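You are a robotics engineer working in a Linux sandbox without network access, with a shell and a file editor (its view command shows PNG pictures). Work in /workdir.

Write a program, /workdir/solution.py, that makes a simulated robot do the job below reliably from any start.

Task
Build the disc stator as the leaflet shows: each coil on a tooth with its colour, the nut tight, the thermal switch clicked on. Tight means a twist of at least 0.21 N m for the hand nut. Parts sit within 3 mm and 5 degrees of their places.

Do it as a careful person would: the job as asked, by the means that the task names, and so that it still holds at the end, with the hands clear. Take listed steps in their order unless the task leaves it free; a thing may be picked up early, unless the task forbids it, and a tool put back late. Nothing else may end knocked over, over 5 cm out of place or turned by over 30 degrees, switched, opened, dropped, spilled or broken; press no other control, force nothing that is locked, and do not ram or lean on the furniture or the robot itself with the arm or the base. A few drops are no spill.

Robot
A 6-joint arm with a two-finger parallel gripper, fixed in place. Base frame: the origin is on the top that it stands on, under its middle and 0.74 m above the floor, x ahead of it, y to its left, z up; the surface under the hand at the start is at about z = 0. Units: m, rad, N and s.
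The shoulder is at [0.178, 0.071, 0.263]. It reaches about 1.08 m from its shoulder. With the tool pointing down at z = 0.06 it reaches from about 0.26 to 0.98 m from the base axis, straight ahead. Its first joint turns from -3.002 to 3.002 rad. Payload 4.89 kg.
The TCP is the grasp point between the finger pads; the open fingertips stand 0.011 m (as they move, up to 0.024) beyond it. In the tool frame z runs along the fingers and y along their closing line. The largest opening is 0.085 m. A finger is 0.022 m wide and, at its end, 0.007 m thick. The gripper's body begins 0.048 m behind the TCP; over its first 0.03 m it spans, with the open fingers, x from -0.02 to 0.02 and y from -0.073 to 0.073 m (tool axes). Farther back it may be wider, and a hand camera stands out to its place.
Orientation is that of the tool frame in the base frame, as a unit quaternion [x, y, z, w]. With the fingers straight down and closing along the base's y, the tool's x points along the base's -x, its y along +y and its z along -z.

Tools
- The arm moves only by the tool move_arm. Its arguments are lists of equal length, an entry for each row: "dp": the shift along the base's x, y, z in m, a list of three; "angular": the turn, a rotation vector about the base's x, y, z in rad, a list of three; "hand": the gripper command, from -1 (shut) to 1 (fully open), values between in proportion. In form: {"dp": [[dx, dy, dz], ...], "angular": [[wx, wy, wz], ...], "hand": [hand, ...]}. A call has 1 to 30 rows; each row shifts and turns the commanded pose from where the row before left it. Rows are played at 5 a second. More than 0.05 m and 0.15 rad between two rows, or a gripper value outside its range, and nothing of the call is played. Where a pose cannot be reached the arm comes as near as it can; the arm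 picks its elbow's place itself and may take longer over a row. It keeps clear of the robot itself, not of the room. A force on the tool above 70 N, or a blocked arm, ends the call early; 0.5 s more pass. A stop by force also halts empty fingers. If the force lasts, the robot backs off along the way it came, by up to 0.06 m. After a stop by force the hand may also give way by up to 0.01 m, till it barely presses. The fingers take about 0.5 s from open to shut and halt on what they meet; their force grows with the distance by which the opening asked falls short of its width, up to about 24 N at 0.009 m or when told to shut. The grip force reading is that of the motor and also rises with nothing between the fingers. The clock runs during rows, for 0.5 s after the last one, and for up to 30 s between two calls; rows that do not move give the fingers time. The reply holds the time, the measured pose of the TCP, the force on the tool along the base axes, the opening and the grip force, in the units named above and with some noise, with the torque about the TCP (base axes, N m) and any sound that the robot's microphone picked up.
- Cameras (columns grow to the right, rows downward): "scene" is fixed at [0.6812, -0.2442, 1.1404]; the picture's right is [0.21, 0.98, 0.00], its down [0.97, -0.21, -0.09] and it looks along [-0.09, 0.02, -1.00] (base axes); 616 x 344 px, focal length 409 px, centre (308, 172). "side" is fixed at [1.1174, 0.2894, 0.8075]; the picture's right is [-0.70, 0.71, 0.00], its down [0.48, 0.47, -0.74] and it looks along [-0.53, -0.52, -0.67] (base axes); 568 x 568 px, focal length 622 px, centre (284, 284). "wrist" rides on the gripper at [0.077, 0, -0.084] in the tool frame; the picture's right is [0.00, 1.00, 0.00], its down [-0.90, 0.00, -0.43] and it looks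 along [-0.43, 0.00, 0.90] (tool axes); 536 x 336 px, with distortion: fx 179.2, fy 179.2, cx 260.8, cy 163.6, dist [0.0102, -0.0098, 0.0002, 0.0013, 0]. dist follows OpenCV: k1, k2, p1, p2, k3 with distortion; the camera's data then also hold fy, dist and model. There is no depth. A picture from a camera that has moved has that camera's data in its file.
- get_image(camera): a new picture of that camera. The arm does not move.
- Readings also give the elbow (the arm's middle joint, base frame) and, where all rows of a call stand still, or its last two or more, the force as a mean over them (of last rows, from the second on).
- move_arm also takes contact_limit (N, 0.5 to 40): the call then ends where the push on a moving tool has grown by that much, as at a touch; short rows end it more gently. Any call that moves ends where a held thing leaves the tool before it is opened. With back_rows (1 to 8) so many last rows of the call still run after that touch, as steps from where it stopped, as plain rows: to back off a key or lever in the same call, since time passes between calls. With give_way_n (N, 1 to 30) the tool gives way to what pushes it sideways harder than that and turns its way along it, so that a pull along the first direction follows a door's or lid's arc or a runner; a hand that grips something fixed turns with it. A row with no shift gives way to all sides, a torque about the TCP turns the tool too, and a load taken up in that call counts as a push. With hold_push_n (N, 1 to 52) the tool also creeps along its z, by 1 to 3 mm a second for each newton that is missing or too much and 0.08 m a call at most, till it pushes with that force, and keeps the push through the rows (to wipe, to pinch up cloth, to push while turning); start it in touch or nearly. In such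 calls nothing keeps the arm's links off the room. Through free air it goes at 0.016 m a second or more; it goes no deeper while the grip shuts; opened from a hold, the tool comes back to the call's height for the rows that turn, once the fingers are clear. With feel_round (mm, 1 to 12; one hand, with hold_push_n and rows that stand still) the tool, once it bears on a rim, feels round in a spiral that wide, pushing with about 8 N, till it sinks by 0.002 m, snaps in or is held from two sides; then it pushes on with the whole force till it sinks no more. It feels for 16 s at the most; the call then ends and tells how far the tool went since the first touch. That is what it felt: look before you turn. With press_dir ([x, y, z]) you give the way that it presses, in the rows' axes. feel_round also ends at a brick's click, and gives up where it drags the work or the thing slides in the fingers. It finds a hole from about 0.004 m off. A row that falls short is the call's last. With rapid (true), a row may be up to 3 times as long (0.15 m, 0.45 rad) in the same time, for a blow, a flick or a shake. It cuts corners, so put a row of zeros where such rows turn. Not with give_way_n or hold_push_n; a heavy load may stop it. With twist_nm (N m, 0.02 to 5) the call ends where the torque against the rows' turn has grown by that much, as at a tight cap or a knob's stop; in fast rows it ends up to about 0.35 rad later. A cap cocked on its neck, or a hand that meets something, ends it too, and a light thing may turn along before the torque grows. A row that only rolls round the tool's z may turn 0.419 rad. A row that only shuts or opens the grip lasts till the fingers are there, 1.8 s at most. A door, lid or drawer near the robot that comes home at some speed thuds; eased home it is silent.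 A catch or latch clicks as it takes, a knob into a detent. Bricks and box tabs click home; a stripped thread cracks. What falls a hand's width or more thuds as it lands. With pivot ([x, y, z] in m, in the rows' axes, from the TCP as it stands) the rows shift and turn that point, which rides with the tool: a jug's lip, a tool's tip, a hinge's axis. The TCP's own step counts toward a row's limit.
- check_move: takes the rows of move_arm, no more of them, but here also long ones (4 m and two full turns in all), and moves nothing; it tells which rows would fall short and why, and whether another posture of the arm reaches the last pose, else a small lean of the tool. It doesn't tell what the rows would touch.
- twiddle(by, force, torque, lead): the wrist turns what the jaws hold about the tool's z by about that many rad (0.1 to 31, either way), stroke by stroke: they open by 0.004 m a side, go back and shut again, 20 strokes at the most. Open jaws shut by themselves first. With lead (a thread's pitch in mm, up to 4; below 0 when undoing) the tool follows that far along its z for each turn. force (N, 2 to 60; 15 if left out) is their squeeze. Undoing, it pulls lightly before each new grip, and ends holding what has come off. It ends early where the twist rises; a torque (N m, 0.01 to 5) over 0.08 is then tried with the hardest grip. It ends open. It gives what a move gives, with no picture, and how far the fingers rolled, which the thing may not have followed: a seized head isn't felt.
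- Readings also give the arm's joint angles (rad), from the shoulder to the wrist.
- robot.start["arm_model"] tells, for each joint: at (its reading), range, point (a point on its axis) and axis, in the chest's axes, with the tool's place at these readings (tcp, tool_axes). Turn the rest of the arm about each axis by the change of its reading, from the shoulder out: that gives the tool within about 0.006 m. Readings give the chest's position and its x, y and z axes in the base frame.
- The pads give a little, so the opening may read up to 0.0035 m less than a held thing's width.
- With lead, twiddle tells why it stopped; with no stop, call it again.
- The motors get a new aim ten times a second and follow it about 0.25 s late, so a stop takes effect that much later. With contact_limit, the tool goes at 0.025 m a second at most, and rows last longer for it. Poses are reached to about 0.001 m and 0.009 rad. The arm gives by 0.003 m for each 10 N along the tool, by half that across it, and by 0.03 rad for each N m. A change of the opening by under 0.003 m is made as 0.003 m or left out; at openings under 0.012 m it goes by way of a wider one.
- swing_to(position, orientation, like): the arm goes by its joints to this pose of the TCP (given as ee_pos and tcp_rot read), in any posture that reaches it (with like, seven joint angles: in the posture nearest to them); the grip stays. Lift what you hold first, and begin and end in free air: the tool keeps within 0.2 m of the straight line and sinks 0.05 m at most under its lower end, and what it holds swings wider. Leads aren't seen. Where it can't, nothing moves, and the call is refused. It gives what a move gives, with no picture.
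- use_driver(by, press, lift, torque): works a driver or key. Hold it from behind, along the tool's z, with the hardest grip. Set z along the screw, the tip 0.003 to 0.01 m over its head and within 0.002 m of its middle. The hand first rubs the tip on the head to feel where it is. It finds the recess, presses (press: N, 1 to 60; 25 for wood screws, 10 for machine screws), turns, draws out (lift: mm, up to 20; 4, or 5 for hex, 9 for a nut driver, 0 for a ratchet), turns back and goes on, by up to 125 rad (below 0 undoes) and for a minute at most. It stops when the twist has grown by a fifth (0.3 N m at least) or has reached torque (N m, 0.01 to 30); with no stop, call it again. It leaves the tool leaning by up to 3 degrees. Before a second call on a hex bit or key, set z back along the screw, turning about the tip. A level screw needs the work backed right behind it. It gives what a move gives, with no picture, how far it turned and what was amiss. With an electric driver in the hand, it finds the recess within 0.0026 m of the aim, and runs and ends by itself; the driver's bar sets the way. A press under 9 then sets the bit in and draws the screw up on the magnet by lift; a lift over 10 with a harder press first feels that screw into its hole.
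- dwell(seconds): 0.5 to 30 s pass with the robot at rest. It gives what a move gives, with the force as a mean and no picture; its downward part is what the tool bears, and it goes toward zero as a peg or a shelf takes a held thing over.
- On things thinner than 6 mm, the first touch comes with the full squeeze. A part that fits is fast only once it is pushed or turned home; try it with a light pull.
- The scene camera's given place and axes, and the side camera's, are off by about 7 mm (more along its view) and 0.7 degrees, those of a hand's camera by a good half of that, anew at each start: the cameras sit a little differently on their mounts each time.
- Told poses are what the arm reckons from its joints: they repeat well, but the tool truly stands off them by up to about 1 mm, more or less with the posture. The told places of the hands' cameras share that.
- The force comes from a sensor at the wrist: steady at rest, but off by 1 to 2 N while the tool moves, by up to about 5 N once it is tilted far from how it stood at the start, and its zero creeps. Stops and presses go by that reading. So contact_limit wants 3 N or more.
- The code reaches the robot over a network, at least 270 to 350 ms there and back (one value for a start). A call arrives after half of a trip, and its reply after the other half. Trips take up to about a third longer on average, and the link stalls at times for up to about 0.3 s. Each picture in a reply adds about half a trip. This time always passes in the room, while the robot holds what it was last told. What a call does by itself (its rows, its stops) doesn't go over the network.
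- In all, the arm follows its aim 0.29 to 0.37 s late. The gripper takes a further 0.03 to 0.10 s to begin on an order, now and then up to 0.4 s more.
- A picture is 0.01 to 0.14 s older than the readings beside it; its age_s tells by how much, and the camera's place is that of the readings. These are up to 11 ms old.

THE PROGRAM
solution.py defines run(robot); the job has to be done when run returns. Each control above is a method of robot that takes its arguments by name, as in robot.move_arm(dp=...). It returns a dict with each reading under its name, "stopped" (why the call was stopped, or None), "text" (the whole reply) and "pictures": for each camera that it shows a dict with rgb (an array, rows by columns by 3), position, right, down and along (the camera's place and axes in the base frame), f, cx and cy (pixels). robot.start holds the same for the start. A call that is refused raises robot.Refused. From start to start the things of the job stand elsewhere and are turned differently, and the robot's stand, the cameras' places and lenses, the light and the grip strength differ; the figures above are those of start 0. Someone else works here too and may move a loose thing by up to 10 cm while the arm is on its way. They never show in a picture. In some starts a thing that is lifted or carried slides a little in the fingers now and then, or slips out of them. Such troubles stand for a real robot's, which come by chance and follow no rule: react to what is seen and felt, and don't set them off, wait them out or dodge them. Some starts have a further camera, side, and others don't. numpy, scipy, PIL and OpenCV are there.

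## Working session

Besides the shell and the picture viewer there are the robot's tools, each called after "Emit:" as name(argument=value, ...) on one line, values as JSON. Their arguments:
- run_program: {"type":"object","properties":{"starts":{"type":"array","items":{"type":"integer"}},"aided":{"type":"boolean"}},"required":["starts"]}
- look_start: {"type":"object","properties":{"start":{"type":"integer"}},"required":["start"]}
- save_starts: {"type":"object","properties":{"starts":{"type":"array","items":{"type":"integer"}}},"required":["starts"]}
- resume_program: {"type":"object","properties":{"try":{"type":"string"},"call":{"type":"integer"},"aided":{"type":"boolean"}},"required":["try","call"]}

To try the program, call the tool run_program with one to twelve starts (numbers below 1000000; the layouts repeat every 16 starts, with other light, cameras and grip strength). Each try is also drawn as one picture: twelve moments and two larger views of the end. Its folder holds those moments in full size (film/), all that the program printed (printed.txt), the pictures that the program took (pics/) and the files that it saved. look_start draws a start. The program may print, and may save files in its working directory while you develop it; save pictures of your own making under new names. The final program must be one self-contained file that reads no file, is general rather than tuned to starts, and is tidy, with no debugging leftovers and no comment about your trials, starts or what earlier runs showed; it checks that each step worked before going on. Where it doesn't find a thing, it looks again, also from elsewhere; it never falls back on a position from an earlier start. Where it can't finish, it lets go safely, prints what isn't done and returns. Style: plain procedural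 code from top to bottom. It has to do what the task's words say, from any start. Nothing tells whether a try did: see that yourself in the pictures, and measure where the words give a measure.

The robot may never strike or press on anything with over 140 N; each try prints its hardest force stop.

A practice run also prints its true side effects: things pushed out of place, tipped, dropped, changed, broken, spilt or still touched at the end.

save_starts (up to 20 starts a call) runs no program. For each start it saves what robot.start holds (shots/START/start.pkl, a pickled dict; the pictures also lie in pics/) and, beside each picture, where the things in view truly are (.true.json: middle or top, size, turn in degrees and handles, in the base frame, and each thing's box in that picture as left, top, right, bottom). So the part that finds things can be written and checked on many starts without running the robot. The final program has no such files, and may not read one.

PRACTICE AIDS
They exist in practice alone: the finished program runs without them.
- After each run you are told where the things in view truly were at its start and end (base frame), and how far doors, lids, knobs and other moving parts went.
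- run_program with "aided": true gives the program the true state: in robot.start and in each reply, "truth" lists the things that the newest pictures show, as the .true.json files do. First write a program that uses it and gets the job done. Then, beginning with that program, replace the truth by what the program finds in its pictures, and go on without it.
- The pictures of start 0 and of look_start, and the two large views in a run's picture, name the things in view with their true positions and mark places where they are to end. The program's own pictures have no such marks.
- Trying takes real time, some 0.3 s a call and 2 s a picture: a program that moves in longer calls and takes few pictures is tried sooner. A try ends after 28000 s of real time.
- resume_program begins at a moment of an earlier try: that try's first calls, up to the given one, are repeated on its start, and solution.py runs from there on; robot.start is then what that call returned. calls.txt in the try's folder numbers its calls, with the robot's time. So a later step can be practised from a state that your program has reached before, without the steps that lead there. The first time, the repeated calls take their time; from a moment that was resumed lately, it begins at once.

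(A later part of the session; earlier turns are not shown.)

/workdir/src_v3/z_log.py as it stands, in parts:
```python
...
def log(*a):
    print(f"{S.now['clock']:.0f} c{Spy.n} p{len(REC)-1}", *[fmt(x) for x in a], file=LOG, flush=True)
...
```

Emit:
run_program(starts=[100,101,102,103,104,105,106,107,108,109,110,111])

```text
start 100: the program ran to its end; ended at 1071 s after 518 calls; force stops 0; side effects: none; picture: runs/044_start100/film.png
truly, at the start (base frame, m): red coil middle [0.139, -0.457, 0.012], turned 41.0 degrees; yellow coil middle [0.37, -0.9, 0.012], turned 80.0 degrees; blue coil middle [0.152, -0.67, 0.012], turned -25.0 degrees; red coil middle [0.425, -0.765, 0.012], turned -177.0 degrees; yellow coil middle [0.468, -0.937, 0.012], turned 2.0 degrees; blue coil middle [0.285, -0.378, 0.012], turned -63.0 degrees; red coil middle [0.542, -0.754, 0.012], turned -127.0 degrees; yellow coil middle [0.025, -0.438, 0.012], turned 52.0 degrees; blue coil middle [0.344, -0.441, 0.012], turned 3.0 degrees; centre bush middle [0.679, -0.613, 0.012], turned 137.0 degrees; connection board middle [0.08, -0.52, 0.009], turned 136.0 degrees; hand nut middle [0.258, -0.474, 0.008], turned 98.0 degrees; thermal switch middle [0.263, -0.804, 0.008], turned 165.0 degrees; new carbon brush middle [0.019, -0.26, 0.029], turned 135.0 degrees
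truly, at the end (base frame, m): red coil middle [0.367, -0.656, 0.034], turned -15.0 degrees; yellow coil middle [0.363, -0.614, 0.034], turned 26.0 degrees; blue coil middle [0.342, -0.69, 0.034], turned -55.0 degrees; red coil middle [0.264, -0.683, 0.034], turned -135.0 degrees; yellow coil middle [0.302, -0.701, 0.034], turned -95.0 degrees; blue coil middle [0.246, -0.645, 0.034], turned -175.0 degrees; red coil middle [0.291, -0.582, 0.034], turned 105.0 degrees; yellow coil middle [0.258, -0.605, 0.034], turned 146.0 degrees; blue coil middle [0.333, -0.585, 0.034], turned 65.0 degrees; centre bush middle [0.308, -0.64, 0.034], turned 136.0 degrees; connection board middle [0.308, -0.64, 0.055], turned 134.0 degrees; hand nut middle [0.307, -0.64, 0.072], turned 78.0 degrees; thermal switch middle [0.378, -0.569, 0.035], turned 135.0 degrees; leaflet middle [0.021, -0.772, 0.133], turned 131.0 degrees
Trying again: the connection board did not go down.
The stator is built.

start 101: the program ran to its end; ended at 855 s after 410 calls; force stops 0; side effects: none; picture: runs/044_start101/film.png
truly, at the start (base frame, m): red coil middle [0.353, -0.439, 0.012], turned 61.0 degrees; yellow coil middle [0.433, -0.132, 0.012], turned 109.0 degrees; blue coil middle [0.726, -0.318, 0.012], turned 30.0 degrees; red coil middle [0.7, -0.208, 0.012], turned 56.0 degrees; yellow coil middle [0.618, -0.259, 0.012], turned 68.0 degrees; blue coil middle [0.358, -0.123, 0.012], turned -95.0 degrees; red coil middle [0.596, -0.401, 0.012], turned 137.0 degrees; yellow coil middle [0.196, -0.118, 0.012], turned 20.0 degrees; blue coil middle [0.104, -0.293, 0.012], turned 67.0 degrees; centre bush middle [0.428, -0.441, 0.012], turned 158.0 degrees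; connection board middle [0.233, -0.3, 0.009], turned 170.0 degrees; hand nut middle [0.149, -0.518, 0.008], turned 109.0 degrees; thermal switch middle [0.855, -0.401, 0.008], turned -175.0 degrees
truly, at the end (base frame, m): red coil middle [0.473, -0.255, 0.034], turned 30.0 degrees; yellow coil middle [0.44, -0.228, 0.034], turned 70.0 degrees; blue coil middle [0.48, -0.295, 0.034], turned -10.0 degrees; red coil middle [0.367, -0.255, 0.034], turned 150.0 degrees; yellow coil middle [0.46, -0.331, 0.034], turned -50.0 degrees; blue coil middle [0.381, -0.331, 0.034], turned -130.0 degrees; red coil middle [0.42, -0.346, 0.034], turned -89.0 degrees; yellow coil middle [0.36, -0.296, 0.034], turned -170.0 degrees; blue coil middle [0.4, -0.228, 0.034], turned 110.0 degrees; centre bush middle [0.42, -0.285, 0.034], turned -112.0 degrees; connection board middle [0.42, -0.285, 0.055], turned -145.0 degrees; hand nut middle [0.42, -0.285, 0.072], turned -159.0 degrees; thermal switch middle [0.42, -0.185, 0.035], turned -180.0 degrees; leaflet middle [0.485, -0.591, 0.133], turned -179.0 degrees
The stator is built.

start 102: the program ran to its end; ended at 972 s after 444 calls; force stops 0; side effects: none; picture: runs/044_start102/film.png
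truly, at the start (base frame, m): red coil middle [0.523, -0.36, 0.012], turned -86.0 degrees; yellow coil middle [0.953, -0.229, 0.012], turned -13.0 degrees; blue coil middle [0.681, -0.173, 0.012], turned -2.0 degrees; red coil middle [0.794, -0.304, 0.012], turned -135.0 degrees; yellow coil middle [0.653, -0.237, 0.012], turned 88.0 degrees; blue coil middle [0.293, -0.101, 0.012], turned 49.0 degrees; red coil middle [0.803, -0.112, 0.012], turned -11.0 degrees; yellow coil middle [0.513, -0.033, 0.012], turned -107.0 degrees; blue coil middle [0.447, -0.383, 0.012], turned -123.0 degrees; centre bush middle [0.771, -0.405, 0.012], turned -164.0 degrees; connection board middle [0.207, -0.402, 0.009], turned 18.0 degrees; hand nut middle [0.166, -0.134, 0.008], turned 176.0 degrees; thermal switch middle [0.656, -0.414, 0.008], turned 130.0 degrees
truly, at the end (base frame, m): red coil middle [0.417, -0.205, 0.034], turned 150.0 degrees; yellow coil middle [0.49, -0.178, 0.034], turned 70.0 degrees; blue coil middle [0.53, -0.245, 0.034], turned -10.0 degrees; red coil middle [0.471, -0.296, 0.034], turned -90.0 degrees; yellow coil middle [0.41, -0.245, 0.034], turned -170.0 degrees; blue coil middle [0.45, -0.178, 0.034], turned 110.0 degrees; red coil middle [0.523, -0.204, 0.034], turned 30.0 degrees; yellow coil middle [0.51, -0.282, 0.034], turned -50.0 degrees; blue coil middle [0.432, -0.282, 0.034], turned -130.0 degrees; centre bush middle [0.47, -0.235, 0.034], turned 151.0 degrees; connection board middle [0.47, -0.235, 0.055], turned 153.0 degrees; hand nut middle [0.47, -0.235, 0.072], turned 110.0 degrees; thermal switch middle [0.47, -0.135, 0.035], turned 180.0 degrees; leaflet middle [0.505, -0.552, 0.133], turned 177.0 degrees
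The stator is built.

start 103: the program ran to its end; ended at 924 s after 470 calls; force stops 0; side effects: none; picture: runs/044_start103/film.png
truly, at the start (base frame, m): red coil middle [0.253, -0.217, 0.012], turned 159.0 degrees; yellow coil middle [0.413, -0.644, 0.012], turned 147.0 degrees; blue coil middle [0.262, -0.697, 0.012], turned 114.0 degrees; red coil middle [0.568, -0.677, 0.012], turned 180.0 degrees; yellow coil middle [0.407, -0.525, 0.012], turned -38.0 degrees; blue coil middle [0.281, -0.361, 0.012], turned -134.0 degrees; red coil middle [0.47, -0.819, 0.012], turned -159.0 degrees; yellow coil middle [-0.195, -0.375, 0.012], turned 89.0 degrees; blue coil middle [0.092, -0.61, 0.012], turned 2.0 degrees; centre bush middle [0.351, -0.419, 0.012], turned 35.0 degrees; connection board middle [-0.042, -0.442, 0.009], turned -131.0 degrees; hand nut middle [-0.006, -0.255, 0.008], turned -130.0 degrees; thermal switch middle [0.323, -0.589, 0.008], turned -143.0 degrees
truly, at the end (base frame, m): red coil middle [0.225, -0.515, 0.034], turned -15.0 degrees; yellow coil middle [0.116, -0.464, 0.034], turned 145.0 degrees; blue coil middle [0.192, -0.444, 0.034], turned 65.0 degrees; red coil middle [0.123, -0.541, 0.034], turned -135.0 degrees; yellow coil middle [0.221, -0.473, 0.034], turned 25.0 degrees; blue coil middle [0.105, -0.504, 0.034], turned -175.0 degrees; red coil middle [0.151, -0.44, 0.034], turned 105.0 degrees; yellow coil middle [0.16, -0.559, 0.034], turned -95.0 degrees; blue coil middle [0.201, -0.549, 0.034], turned -55.0 degrees; centre bush middle [0.166, -0.499, 0.034], turned -56.0 degrees; connection board middle [0.166, -0.499, 0.055], turned 139.0 degrees; hand nut middle [0.166, -0.499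, 0.072], turned 123.0 degrees; thermal switch middle [0.237, -0.428, 0.035], turned 135.0 degrees; leaflet middle [-0.006, -0.724, 0.133], turned 135.0 degrees
The stator is built.

start 104: the program ran to its end; ended at 1778 s after 793 calls; force stops 0; side effects: none; picture: runs/044_start104/film.png
truly, at the start (base frame, m): red coil middle [0.57, -0.06, 0.012], turned -131.0 degrees; yellow coil middle [0.538, -0.433, 0.012], turned -1.0 degrees; blue coil middle [0.779, -0.129, 0.012], turned 147.0 degrees; red coil middle [0.635, -0.428, 0.012], turned 89.0 degrees; yellow coil middle [0.93, -0.312, 0.012], turned -30.0 degrees; blue coil middle [0.176, -0.492, 0.012], turned 147.0 degrees; red coil middle [0.829, -0.32, 0.012], turned 123.0 degrees; yellow coil middle [0.283, -0.054, 0.012], turned -16.0 degrees; blue coil middle [0.323, -0.386, 0.012], turned -8.0 degrees; centre bush middle [0.835, -0.515, 0.012], turned -111.0 degrees; connection board middle [0.361, -0.175, 0.009], turned 74.0 degrees; hand nut middle [0.151, -0.405, 0.008], turned 133.0 degrees; thermal switch middle [0.838, -0.126, 0.008], turned -5.0 degrees
truly, at the end (base frame, m): red coil middle [0.52, -0.346, 0.034], turned -89.0 degrees; yellow coil middle [0.461, -0.296, 0.034], turned -170.0 degrees; blue coil middle [0.481, -0.331, 0.034], turned -129.0 degrees; red coil middle [0.573, -0.254, 0.034], turned 31.0 degrees; yellow coil middle [0.56, -0.332, 0.034], turned -50.0 degrees; blue coil middle [0.499, -0.227, 0.034], turned 111.0 degrees; red coil middle [0.467, -0.254, 0.034], turned 150.0 degrees; yellow coil middle [0.541, -0.228, 0.034], turned 70.0 degrees; blue coil middle [0.58, -0.295, 0.034], turned -10.0 degrees; centre bush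 middle [0.52, -0.285, 0.034], turned -43.0 degrees; connection board middle [0.52, -0.285, 0.055], turned 74.0 degrees; hand nut middle [0.52, -0.285, 0.072], turned 106.0 degrees; thermal switch middle [0.52, -0.185, 0.035], turned -180.0 degrees; leaflet middle [0.519, -0.596, 0.133], turned -178.0 degrees
Trying again: the fingers did not close on the yellow coil.
Trying again: the hand nut slipped out of the fingers.
Trying again: the hand nut is not as it was seen before.
Trying again: the hand nut is upside down.
Trying again: the thermal switch slipped out of the fingers.
Trying again: the thermal switch slipped out of the fingers.
The stator is built.

start 105: the program ran to its end; ended at 894 s after 431 calls; force stops 0; side effects: none; picture: runs/044_start105/film.png
truly, at the start (base frame, m): red coil middle [0.238, -0.229, 0.012], turned 167.0 degrees; yellow coil middle [0.705, -0.366, 0.012], turned -34.0 degrees; blue coil middle [0.921, -0.257, 0.012], turned 149.0 degrees; red coil middle [0.686, -0.158, 0.012], turned -23.0 degrees; yellow coil middle [0.78, -0.155, 0.012], turned 106.0 degrees; blue coil middle [0.496, -0.423, 0.012], turned -17.0 degrees; red coil middle [0.522, -0.111, 0.012], turned 40.0 degrees; yellow coil middle [0.413, -0.076, 0.012], turned 141.0 degrees; blue coil middle [0.17, -0.498, 0.012], turned -179.0 degrees; centre bush middle [0.622, -0.422, 0.012], turned -76.0 degrees; connection board middle [0.3, -0.327, 0.009], turned 89.0 degrees; hand nut middle [0.394, -0.415, 0.008], turned -84.0 degrees; thermal switch middle [0.793, -0.243, 0.008], turned 20.0 degrees
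truly, at the end (base frame, m): red coil middle [0.467, -0.255, 0.034], turned 150.0 degrees; yellow coil middle [0.541, -0.228, 0.034], turned 70.0 degrees; blue coil middle [0.482, -0.332, 0.034], turned -130.0 degrees; red coil middle [0.519, -0.346, 0.034], turned -90.0 degrees; yellow coil middle [0.56, -0.332, 0.034], turned -50.0 degrees; blue coil middle [0.58, -0.295, 0.034], turned -9.0 degrees; red coil middle [0.573, -0.255, 0.034], turned 30.0 degrees; yellow coil middle [0.46, -0.296, 0.034], turned -170.0 degrees; blue coil middle [0.499, -0.228, 0.034], turned 110.0 degrees; centre bush middle [0.52, -0.285, 0.034], turned 14.0 degrees; connection board middle [0.52, -0.285, 0.055], turned 88.0 degrees; hand nut middle [0.52, -0.285, 0.072], turned -56.0 degrees; thermal switch middle [0.52, -0.185, 0.035], turned -180.0 degrees; leaflet middle [0.489, -0.585, 0.133], turned 179.0 degrees
Trying again: the fingers did not close on the connection board.
The stator is built.

start 106: the program ran to its end; ended at 1178 s after 546 calls; force stops 0; side effects: none; picture: runs/044_start106/film.png
truly, at the start (base frame, m): red coil middle [0.482, -0.436, 0.012], turned 172.0 degrees; yellow coil middle [0.748, -0.139, 0.012], turned 89.0 degrees; blue coil middle [0.949, -0.39, 0.012], turned 142.0 degrees; red coil middle [0.93, -0.062, 0.012], turned -161.0 degrees; yellow coil middle [0.934, -0.213, 0.012], turned -122.0 degrees; blue coil middle [0.492, -0.147, 0.012], turned 13.0 degrees; red coil middle [0.567, -0.454, 0.012], turned 32.0 degrees; yellow coil middle [0.593, -0.116, 0.012], turned 1.0 degrees; blue coil middle [0.295, -0.271, 0.012], turned -121.0 degrees; centre bush middle [0.775, -0.29, 0.012], turned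 -116.0 degrees; connection board middle [0.254, -0.492, 0.009], turned 15.0 degrees; hand nut middle [0.301, -0.168, 0.008], turned 115.0 degrees; thermal switch middle [0.735, -0.052, 0.008], turned -177.0 degrees
truly, at the end (base frame, m): red coil middle [0.57, -0.346, 0.034], turned -90.0 degrees; yellow coil middle [0.591, -0.227, 0.034], turned 70.0 degrees; blue coil middle [0.549, -0.227, 0.034], turned 111.0 degrees; red coil middle [0.518, -0.254, 0.034], turned 150.0 degrees; yellow coil middle [0.61, -0.331, 0.034], turned -50.0 degrees; blue coil middle [0.531, -0.331, 0.034], turned -129.0 degrees; red coil middle [0.623, -0.254, 0.034], turned 31.0 degrees; yellow coil middle [0.51, -0.296, 0.034], turned -170.0 degrees; blue coil middle [0.631, -0.295, 0.034], turned -9.0 degrees; centre bush middle [0.571, -0.285, 0.034], turned 154.0 degrees; connection board middle [0.57, -0.285, 0.055], turned 146.0 degrees; hand nut middle [0.57, -0.285, 0.072], turned 140.0 degrees; thermal switch middle [0.57, -0.185, 0.035], turned 179.0 degrees; leaflet middle [0.584, -0.607, 0.133], turned 178.0 degrees
Trying again: the red coil slipped out of the fingers.
Trying again: the fingers did not close on the yellow coil.
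Trying again: the yellow coil slipped out of the fingers.
Trying again: the blue coil slipped out of the fingers.
Trying again: the blue coil slipped out of the fingers.
The stator is built.

start 107: the program ran to its end; ended at 1011 s after 474 calls; force stops 0; side effects: none; picture: runs/044_start107/film.png
truly, at the start (base frame, m): red coil middle [0.415, -0.416, 0.012], turned 177.0 degrees; yellow coil middle [0.602, -0.421, 0.012], turned 83.0 degrees; blue coil middle [0.643, -0.229, 0.012], turned 47.0 degrees; red coil middle [0.732, -0.107, 0.012], turned 153.0 degrees; yellow coil middle [0.462, -0.088, 0.012], turned -158.0 degrees; blue coil middle [0.259, -0.148, 0.012], turned 111.0 degrees; red coil middle [0.884, -0.456, 0.012], turned 169.0 degrees; yellow coil middle [0.31, -0.235, 0.012], turned 81.0 degrees; blue coil middle [0.126, -0.426, 0.012], turned -70.0 degrees; centre bush middle [0.704, -0.309, 0.012], turned -11.0 degrees; connection board middle [0.158, -0.263, 0.009], turned -70.0 degrees; hand nut middle [0.206, -0.455, 0.008], turned -68.0 degrees; thermal switch middle [0.712, -0.444, 0.008], turned -38.0 degrees
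truly, at the end (base frame, m): red coil middle [0.523, -0.255, 0.034], turned 30.0 degrees; yellow coil middle [0.491, -0.228, 0.034], turned 70.0 degrees; blue coil middle [0.53, -0.295, 0.034], turned -10.0 degrees; red coil middle [0.47, -0.346, 0.034], turned -90.0 degrees; yellow coil middle [0.509, -0.332, 0.034], turned -50.0 degrees; blue coil middle [0.431, -0.332, 0.034], turned -130.0 degrees; red coil middle [0.418, -0.254, 0.034], turned 150.0 degrees; yellow coil middle [0.41, -0.296, 0.034], turned -170.0 degrees; blue coil middle [0.449, -0.227, 0.034], turned 110.0 degrees; centre bush middle [0.47, -0.284, 0.034], turned -102.0 degrees; connection board middle [0.47, -0.285, 0.055], turned -25.0 degrees; hand nut middle [0.47, -0.285, 0.072], turned -45.0 degrees; thermal switch middle [0.47, -0.185, 0.035], turned -180.0 degrees; leaflet middle [0.466, -0.591, 0.133], turned -178.0 degrees
The stator is built.

start 108: the program ran to its end; ended at 817 s after 402 calls; force stops 0; side effects: none; picture: runs/044_start108/film.png
truly, at the start (base frame, m): red coil middle [0.451, -0.427, 0.012], turned -142.0 degrees; yellow coil middle [0.691, -0.249, 0.012], turned 148.0 degrees; blue coil middle [0.844, -0.449, 0.012], turned -57.0 degrees; red coil middle [0.602, -0.111, 0.012], turned 25.0 degrees; yellow coil middle [0.955, -0.233, 0.012], turned -137.0 degrees; blue coil middle [0.408, -0.106, 0.012], turned 31.0 degrees; red coil middle [0.707, -0.397, 0.012], turned 3.0 degrees; yellow coil middle [0.209, -0.34, 0.012], turned 114.0 degrees; blue coil middle [0.318, -0.286, 0.012], turned 131.0 degrees; centre bush middle [0.788, -0.207, 0.012], turned 49.0 degrees; connection board middle [0.352, -0.409, 0.009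], turned 83.0 degrees; hand nut middle [0.255, -0.415, 0.008], turned -27.0 degrees; thermal switch middle [0.79, -0.3, 0.008], turned 27.0 degrees
truly, at the end (base frame, m): red coil middle [0.52, -0.346, 0.034], turned -90.0 degrees; yellow coil middle [0.541, -0.228, 0.034], turned 70.0 degrees; blue coil middle [0.481, -0.331, 0.034], turned -130.0 degrees; red coil middle [0.573, -0.255, 0.034], turned 30.0 degrees; yellow coil middle [0.56, -0.332, 0.034], turned -50.0 degrees; blue coil middle [0.499, -0.227, 0.034], turned 110.0 degrees; red coil middle [0.467, -0.254, 0.034], turned 150.0 degrees; yellow coil middle [0.46, -0.296, 0.034], turned -169.0 degrees; blue coil middle [0.58, -0.296, 0.034], turned -10.0 degrees; centre bush middle [0.52, -0.285, 0.034], turned 3.0 degrees; connection board middle [0.52, -0.285, 0.055], turned 127.0 degrees; hand nut middle [0.52, -0.285, 0.072], turned -44.0 degrees; thermal switch middle [0.52, -0.185, 0.035], turned -180.0 degrees; leaflet middle [0.592, -0.598, 0.133], turned 179.0 degrees
The stator is built.

start 109: the program ran to its end; ended at 1284 s after 593 calls; force stops 0; side effects: none; picture: runs/044_start109/film.png
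truly, at the start (base frame, m): red coil middle [0.124, -0.308, 0.012], turned 60.0 degrees; yellow coil middle [0.422, -0.72, 0.012], turned -26.0 degrees; blue coil middle [0.389, -0.851, 0.012], turned 157.0 degrees; red coil middle [0.336, -0.553, 0.012], turned 146.0 degrees; yellow coil middle [0.281, -0.648, 0.012], turned 26.0 degrees; blue coil middle [0.297, -0.388, 0.012], turned 155.0 degrees; red coil middle [0.228, -0.89, 0.012], turned -51.0 degrees; yellow coil middle [0.03, -0.422, 0.012], turned -35.0 degrees; blue coil middle [-0.114, -0.332, 0.012], turned 153.0 degrees; centre bush middle [0.263, -0.818, 0.012], turned -115.0 degrees; connection board middle [-0.111, -0.509, 0.009], turned 144.0 degrees; hand nut middle [-0.201, -0.396, 0.008], turned -165.0 degrees; thermal switch middle [0.089, -0.71, 0.008], turned -31.0 degrees; leaflet middle [-0.118, -0.738, 0.133], turned 136.0 degrees
truly, at the end (base frame, m): red coil middle [0.088, -0.577, 0.034], turned -135.0 degrees; yellow coil middle [0.081, -0.498, 0.034], turned 145.0 degrees; blue coil middle [0.157, -0.479, 0.034], turned 65.0 degrees; red coil middle [0.189, -0.549, 0.034], turned -15.0 degrees; yellow coil middle [0.186, -0.508, 0.034], turned 25.0 degrees; blue coil middle [0.07, -0.539, 0.034], turned -175.0 degrees; red coil middle [0.115, -0.475, 0.034], turned 105.0 degrees; yellow coil middle [0.125, -0.595, 0.034], turned -95.0 degrees; blue coil middle [0.166, -0.584, 0.034], turned -55.0 degrees; centre bush middle [0.13, -0.534, 0.034], turned 20.0 degrees; connection board middle [0.131, -0.534, 0.055], turned 98.0 degrees; hand nut middle [0.131, -0.534, 0.072], turned 109.0 degrees; thermal switch middle [0.201, -0.463, 0.035], turned 135.0 degrees; leaflet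 middle [-0.118, -0.738, 0.133], turned 136.0 degrees
Trying again: the fingers did not close on the red coil.
The stator is built.

start 110: the program ran to its end; ended at 988 s after 487 calls; force stops 0; side effects: none; picture: runs/044_start110/film.png
truly, at the start (base frame, m): red coil middle [0.334, -0.165, 0.012], turned 24.0 degrees; yellow coil middle [0.838, -0.049, 0.012], turned -174.0 degrees; blue coil middle [1.005, -0.193, 0.012], turned 48.0 degrees; red coil middle [0.859, -0.377, 0.012], turned -172.0 degrees; yellow coil middle [1.029, -0.272, 0.012], turned -90.0 degrees; blue coil middle [0.32, -0.392, 0.012], turned -89.0 degrees; red coil middle [0.871, -0.254, 0.012], turned -143.0 degrees; yellow coil middle [0.595, -0.045, 0.012], turned 13.0 degrees; blue coil middle [0.357, -0.266, 0.012], turned 123.0 degrees; centre bush middle [0.909, -0.106, 0.012], turned 88.0 degrees; connection board middle [0.501, -0.267, 0.009], turned 137.0 degrees; hand nut middle [0.543, -0.382, 0.008], turned 19.0 degrees; thermal switch middle [0.911, -0.176, 0.008], turned 94.0 degrees; leaflet middle [0.05, -0.539, 0.133], turned -180.0 degrees; scrap tray middle [0.175, -0.285, 0.015], turned -180.0 degrees; new carbon brush middle [0.197, -0.17, 0.029], turned -180.0 degrees
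truly, at the end (base frame, m): red coil middle [0.617, -0.205, 0.034], turned 150.0 degrees; yellow coil middle [0.709, -0.282, 0.034], turned -50.0 degrees; blue coil middle [0.649, -0.178, 0.034], turned 110.0 degrees; red coil middle [0.723, -0.205, 0.034], turned 30.0 degrees; yellow coil middle [0.691, -0.178, 0.034], turned 70.0 degrees; blue coil middle [0.73, -0.246, 0.034], turned -10.0 degrees; red coil middle [0.67, -0.296, 0.034], turned -90.0 degrees; yellow coil middle [0.61, -0.246, 0.034], turned -170.0 degrees; blue coil middle [0.631, -0.282, 0.034], turned -130.0 degrees; centre bush middle [0.67, -0.235, 0.034], turned -47.0 degrees; connection board middle [0.67, -0.235, 0.055], turned 140.0 degrees; hand nut middle [0.67, -0.235, 0.072], turned 0.0 degrees; thermal switch middle [0.67, -0.135, 0.035], turned 180.0 degrees; leaflet middle [0.694, -0.542, 0.133], turned 177.0 degrees
Trying again: the red coil slipped out of the fingers.
Trying again: the blue coil slipped out of the fingers.
Trying again: the fingers did not close on the blue coil.
The stator is built.

start 111: the program ran to its end; ended at 1071 s after 485 calls; force stops 0; side effects: none; picture: runs/044_start111/film.png
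truly, at the start (base frame, m): red coil middle [0.221, -0.279, 0.012], turned -38.0 degrees; yellow coil middle [0.706, -0.286, 0.012], turned -7.0 degrees; blue coil middle [0.756, -0.41, 0.012], turned 135.0 degrees; red coil middle [0.875, -0.43, 0.012], turned -80.0 degrees; yellow coil middle [0.513, -0.045, 0.012], turned -30.0 degrees; blue coil middle [0.297, -0.167, 0.012], turned -34.0 degrees; red coil middle [0.833, -0.212, 0.012], turned -56.0 degrees; yellow coil middle [0.101, -0.341, 0.012], turned 101.0 degrees; blue coil middle [0.168, -0.446, 0.012], turned 161.0 degrees; centre bush middle [0.605, -0.072, 0.012], turned -160.0 degrees; connection board middle [0.326, -0.416, 0.009], turned -104.0 degrees; hand nut middle [0.439, -0.449, 0.008], turned -62.0 degrees; thermal switch middle [0.537, -0.45, 0.008], turned -3.0 degrees; leaflet middle [0.48, -0.602, 0.133], turned -177.0 degrees
truly, at the end (base frame, m): red coil middle [0.471, -0.346, 0.034], turned -90.0 degrees; yellow coil middle [0.491, -0.228, 0.034], turned 70.0 degrees; blue coil middle [0.432, -0.331, 0.034], turned -130.0 degrees; red coil middle [0.523, -0.254, 0.034], turned 30.0 degrees; yellow coil middle [0.411, -0.296, 0.034], turned -170.0 degrees; blue coil middle [0.53, -0.296, 0.034], turned -9.0 degrees; red coil middle [0.417, -0.255, 0.034], turned 150.0 degrees; yellow coil middle [0.51, -0.331, 0.034], turned -50.0 degrees; blue coil middle [0.449, -0.228, 0.034], turned 110.0 degrees; centre bush middle [0.47, -0.285, 0.034], turned -70.0 degrees; connection board middle [0.47, -0.285, 0.055], turned -104.0 degrees; hand nut middle [0.47, -0.285, 0.072], turned -36.0 degrees; thermal switch middle [0.47, -0.185, 0.035], turned -180.0 degrees; leaflet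 middle [0.48, -0.602, 0.133], turned -177.0 degrees
The stator is built.
```

```bash
cd /workdir; for d in runs/044*; do echo "$(basename $d): $(grep twiddle $d/log.txt | awk '{print $5, ($6=="None"?"-":"twist")}' | tr '\n' ' ') $(grep pressed $d/log.txt | cut -d' ' -f5- | tr '\n' ' ') $(grep collar $d/log.txt | cut -d' ' -f5- | tr '\n' ' ')"; done; grep -h -o 'heard: [a-z, ]*' runs/044*/log.txt | sort | uniq -c; grep -E 'board' runs/044_start100/log.txt | grep -v parts | cut -c1-200; grep -h '!!' runs/044*/log.txt | grep -v -E 'snap|left the tool' | cut -c1-200
```

```text
044_start100: 0.3 - 0.3 - 0.3 twist  [0.3029 -0.0114 -0.0013] (0.1 0 0.7) True  0.1198 
044_start101: 0.3 - 0.3 - 0.3 twist  [0.3211 0.6545 0.3001] (2 -2 -1.1) True  0.1251 
044_start102: 0.3 - 0.3 - 0.3 twist  [0.1345 -0.2351 -0.2] (0.1 0.6 2.7) True  0.1438 
044_start103: 0.3 - 0.3 - 0.3 twist  [-0.3299 0.6627 0.2003] (-0.5 0.5 0.4) True  0.1204 
044_start104: 0.3 - 0.3 - 0.3 twist  [0.686 0.4349 0.0018] (0.4 0.8 1.8) True  0.5758 0.1145 
044_start105: 0.3 - 0.3 - 0.3 twist  [-0.4433 -0.1834 0.0001] (1.3 -0.3 1.1) True  0.1117 
044_start106: 0.3 - 0.3 - 0.3 twist  [0.07 -0.32 1.30] (0.8 -0.9 1.3) False [0.57 0.08 1.60] (0.3 -0.9 1.4) True  0.1376 
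044_start107: 0.3 - 0.3 - 0.3 twist  [-0.1555 0.7296 0.0989] (0.5 -1.2 1.2) True  0.1277 
044_start108: 0.3 - 0.3 - 0.3 twist  [0.0821 0.2162 -0.1001] (0.3 -0.5 2) True  0.1298 
044_start109: 0.3 - 0.3 - 0.3 twist  [-0.1975 -0.1617 0.] (0 1.2 1.9) True  0.1061 
044_start110: 0.3 - 0.3 - 0.3 twist  [-0.0808 -0.0204 -0.0998] (0.4 -0.2 0.8) True  0.1327 
044_start111: 0.3 - 0.3 - 0.3 twist  [0.7846 -0.6806 -0.0999] (0.5 0.8 2.1) True  0.1244 
     12 heard: snap
603 c341 p66 seated connection board [-1.44 5.47 0.00] 0.125 False
608 c346 p67 follow connection board [0.08 -0.5209 0.009] [-0.0002 0.0002 0.] 0 1
615 c349 p67 grip connection board 0.0316 [0. -0.0001 0.0002]
619 c352 p68 held connection board [-0.2235 0.9175 0.9535] 0.75
625 c355 p68 lower connection board [-0.03 -0.29 2.30] (-0.7 -0.1 1.8)
625 c356 p69 held connection board [0.0839 1.0626 -0.7118] 0.6875
638 c358 p69 lower connection board [0.27 -0.19 2.20] (-0.8 -0.2 1.2)
638 c359 p70 held connection board [-0.0421 0.9936 -0.8806] 0.6964
646 c361 p70 lower connection board [0.47 -0.89 2.20] (-0.3 0.2 0.9)
646 c362 p71 held connection board [-0.2825 0.9727 -0.9937] 0.7054
647 c363 p71 SETBACK the connection board did not go down
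655 c366 p71 down connection board [0.4769 -0.4704 0.009] 0.01501 [0.0003 -0.0007 0.0018]
661 c371 p72 seated connection board [-2.10 -5.16 0.00] 0.1339 False
673 c379 p74 follow connection board [0.4781 -0.4709 0.009] [0.0001 -0.0002 0.] 0 1
680 c382 p74 grip connection board 0.0316 [0.0001 0.0004 0.]
685 c385 p75 held connection board [-0.08 0.34 1.35] 0.75
690 c387 p75 lower connection board [0.0858 0.556 0.3993] (-0.2 -0.2 1.2)
695 c392 p76 seated connection board [0.0213 -0.3209 0.] 0.9375 True
```

View /workdir/runs/044_start104/film.png

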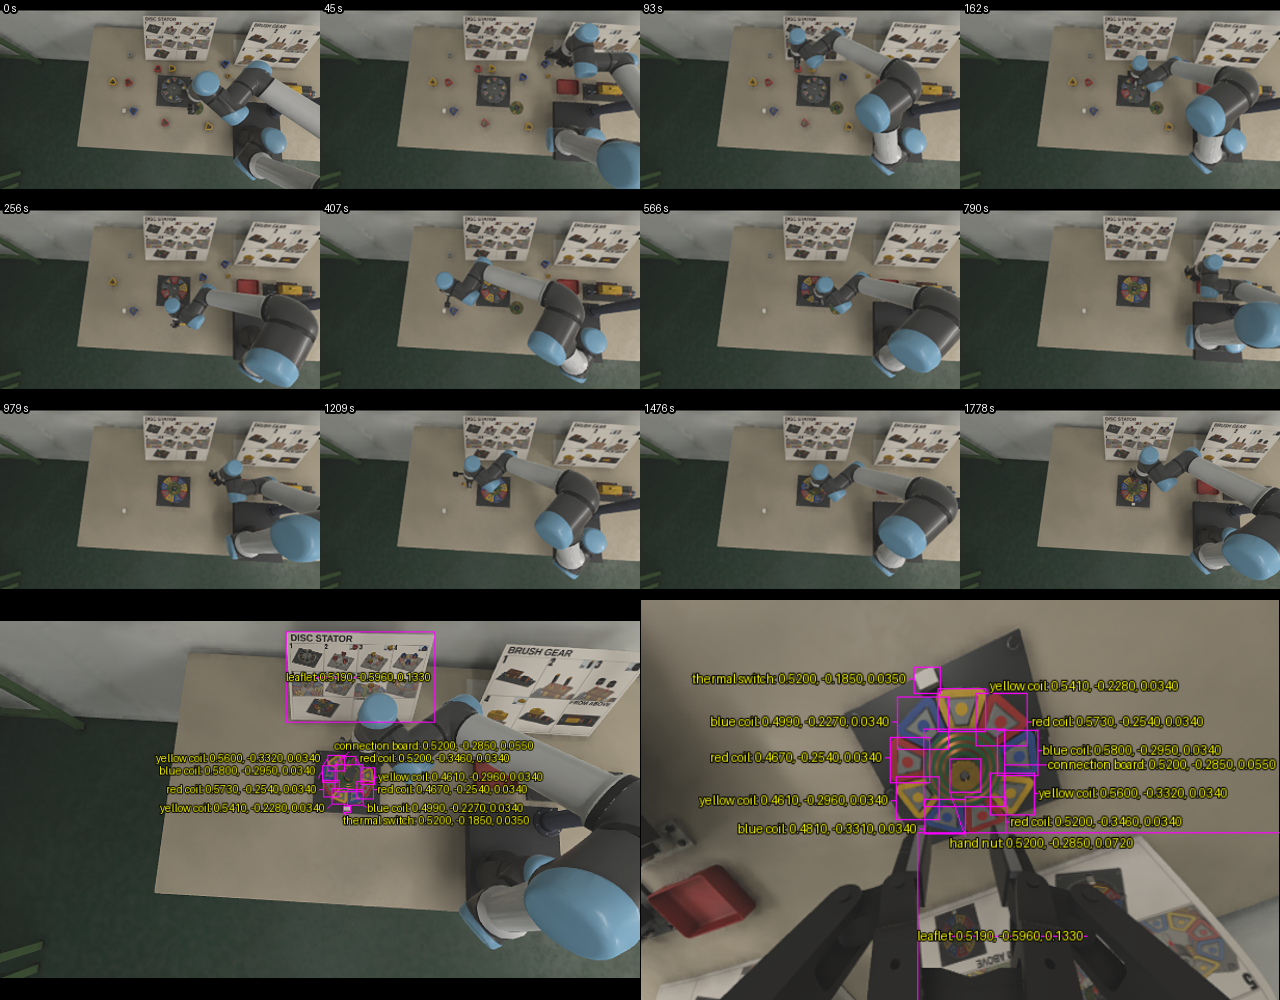

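```bash
cd /workdir && python3 - <<'E'
import re,glob,collections,numpy as np
D=collections.defaultdict(list)
for f in glob.glob('runs/03[78]*/log.txt')+glob.glob('runs/044*/log.txt'):
    for l in open(f):
        m=re.match(r'\d+ c\d+ p\d+ seated (\w+ \w+) \[(.*?)\] (\S+) (\w+)',l)
        if m:
            v=np.array(m[2].split(),float); D[m[1]].append((np.hypot(*v[:2]),float(m[3]),m[4]=='True',f[5:18]))
for k,v in D.items():
    ok=[x for x in v if x[1]>0.4 and x[0]<2.5 and x[2]]; no=[x for x in v if x not in ok]
    print(k,len(ok),'minq',sorted(round(x[1],2) for x in ok)[:4],'maxoff',sorted(round(x[0],2) for x in ok)[-3:],'| rejected',len(no),'with colour',[(round(x[0],1),x[1],x[3][4:]) for x in no if x[2]][:6],'maxq',sorted(round(x[1],2) for x in no)[-3:])
E
```

```text
red coil 224 minq [0.82, 0.85, 0.86, 0.86] maxoff [np.float64(1.04), np.float64(1.06), np.float64(1.22)] | rejected 229 with colour [] maxq [0.05, 0.05, 0.09]
yellow coil 226 minq [0.82, 0.82, 0.84, 0.86] maxoff [np.float64(1.22), np.float64(1.36), np.float64(1.5)] | rejected 227 with colour [] maxq [0.06, 0.07, 0.07]
blue coil 232 minq [0.93, 0.93, 0.94, 0.94] maxoff [np.float64(0.98), np.float64(1.03), np.float64(1.09)] | rejected 245 with colour [] maxq [0.26, 0.26, 0.28]
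centre bush 36 minq [0.54, 0.58, 0.6, 0.6] maxoff [np.float64(1.24), np.float64(1.26), np.float64(1.29)] | rejected 39 with colour [(np.float64(0.0), 0.0, 'start78/l'), (np.float64(4.2), 0.125, 'start89/l'), (np.float64(5.1), 0.1875, 'start79/l'), (np.float64(7.8), 0.08333, 'start95/l'), (np.float64(3.2), 0.1458, 'start82/l'), (np.float64(7.5), 0.1042, 'start92/l')] maxq [0.19, 0.19, 0.21]
connection board 36 minq [0.73, 0.74, 0.74, 0.75] maxoff [np.float64(0.81), np.float64(0.99), np.float64(1.15)] | rejected 41 with colour [] maxq [0.13, 0.13, 0.14]
hand nut 70 minq [0.65, 0.71, 0.73, 0.73] maxoff [np.float64(0.95), np.float64(1.09), np.float64(1.17)] | rejected 162 with colour [(np.float64(4.6), 0.6667, 'start99/l'), (np.float64(5.4), 0.6875, 'start99/l'), (np.float64(6.0), 0.625, 'start99/l'), (np.float64(5.7), 0.6667, 'start99/l'), (np.float64(5.9), 0.6875, 'start99/l'), (np.float64(5.9), 0.5833, 'start99/l')] maxq [0.69, 0.69, 0.73]
thermal switch 35 minq [0.93, 1.0, 1.0, 1.0] maxoff [np.float64(0.46), np.float64(0.48), np.float64(0.56)] | rejected 42 with colour [(np.float64(2.9), 0.25, 'start78/l'), (np.float64(3.6), 0.175, 'start89/l'), (np.float64(1.3), 0.175, 'start79/l'), (np.float64(0.9), 0.15, 'start95/l'), (np.float64(3.3), 0.1, 'start95/l'), (np.float64(3.2), 0.2, 'start82/l')] maxq [0.23, 0.25, 0.28]
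```

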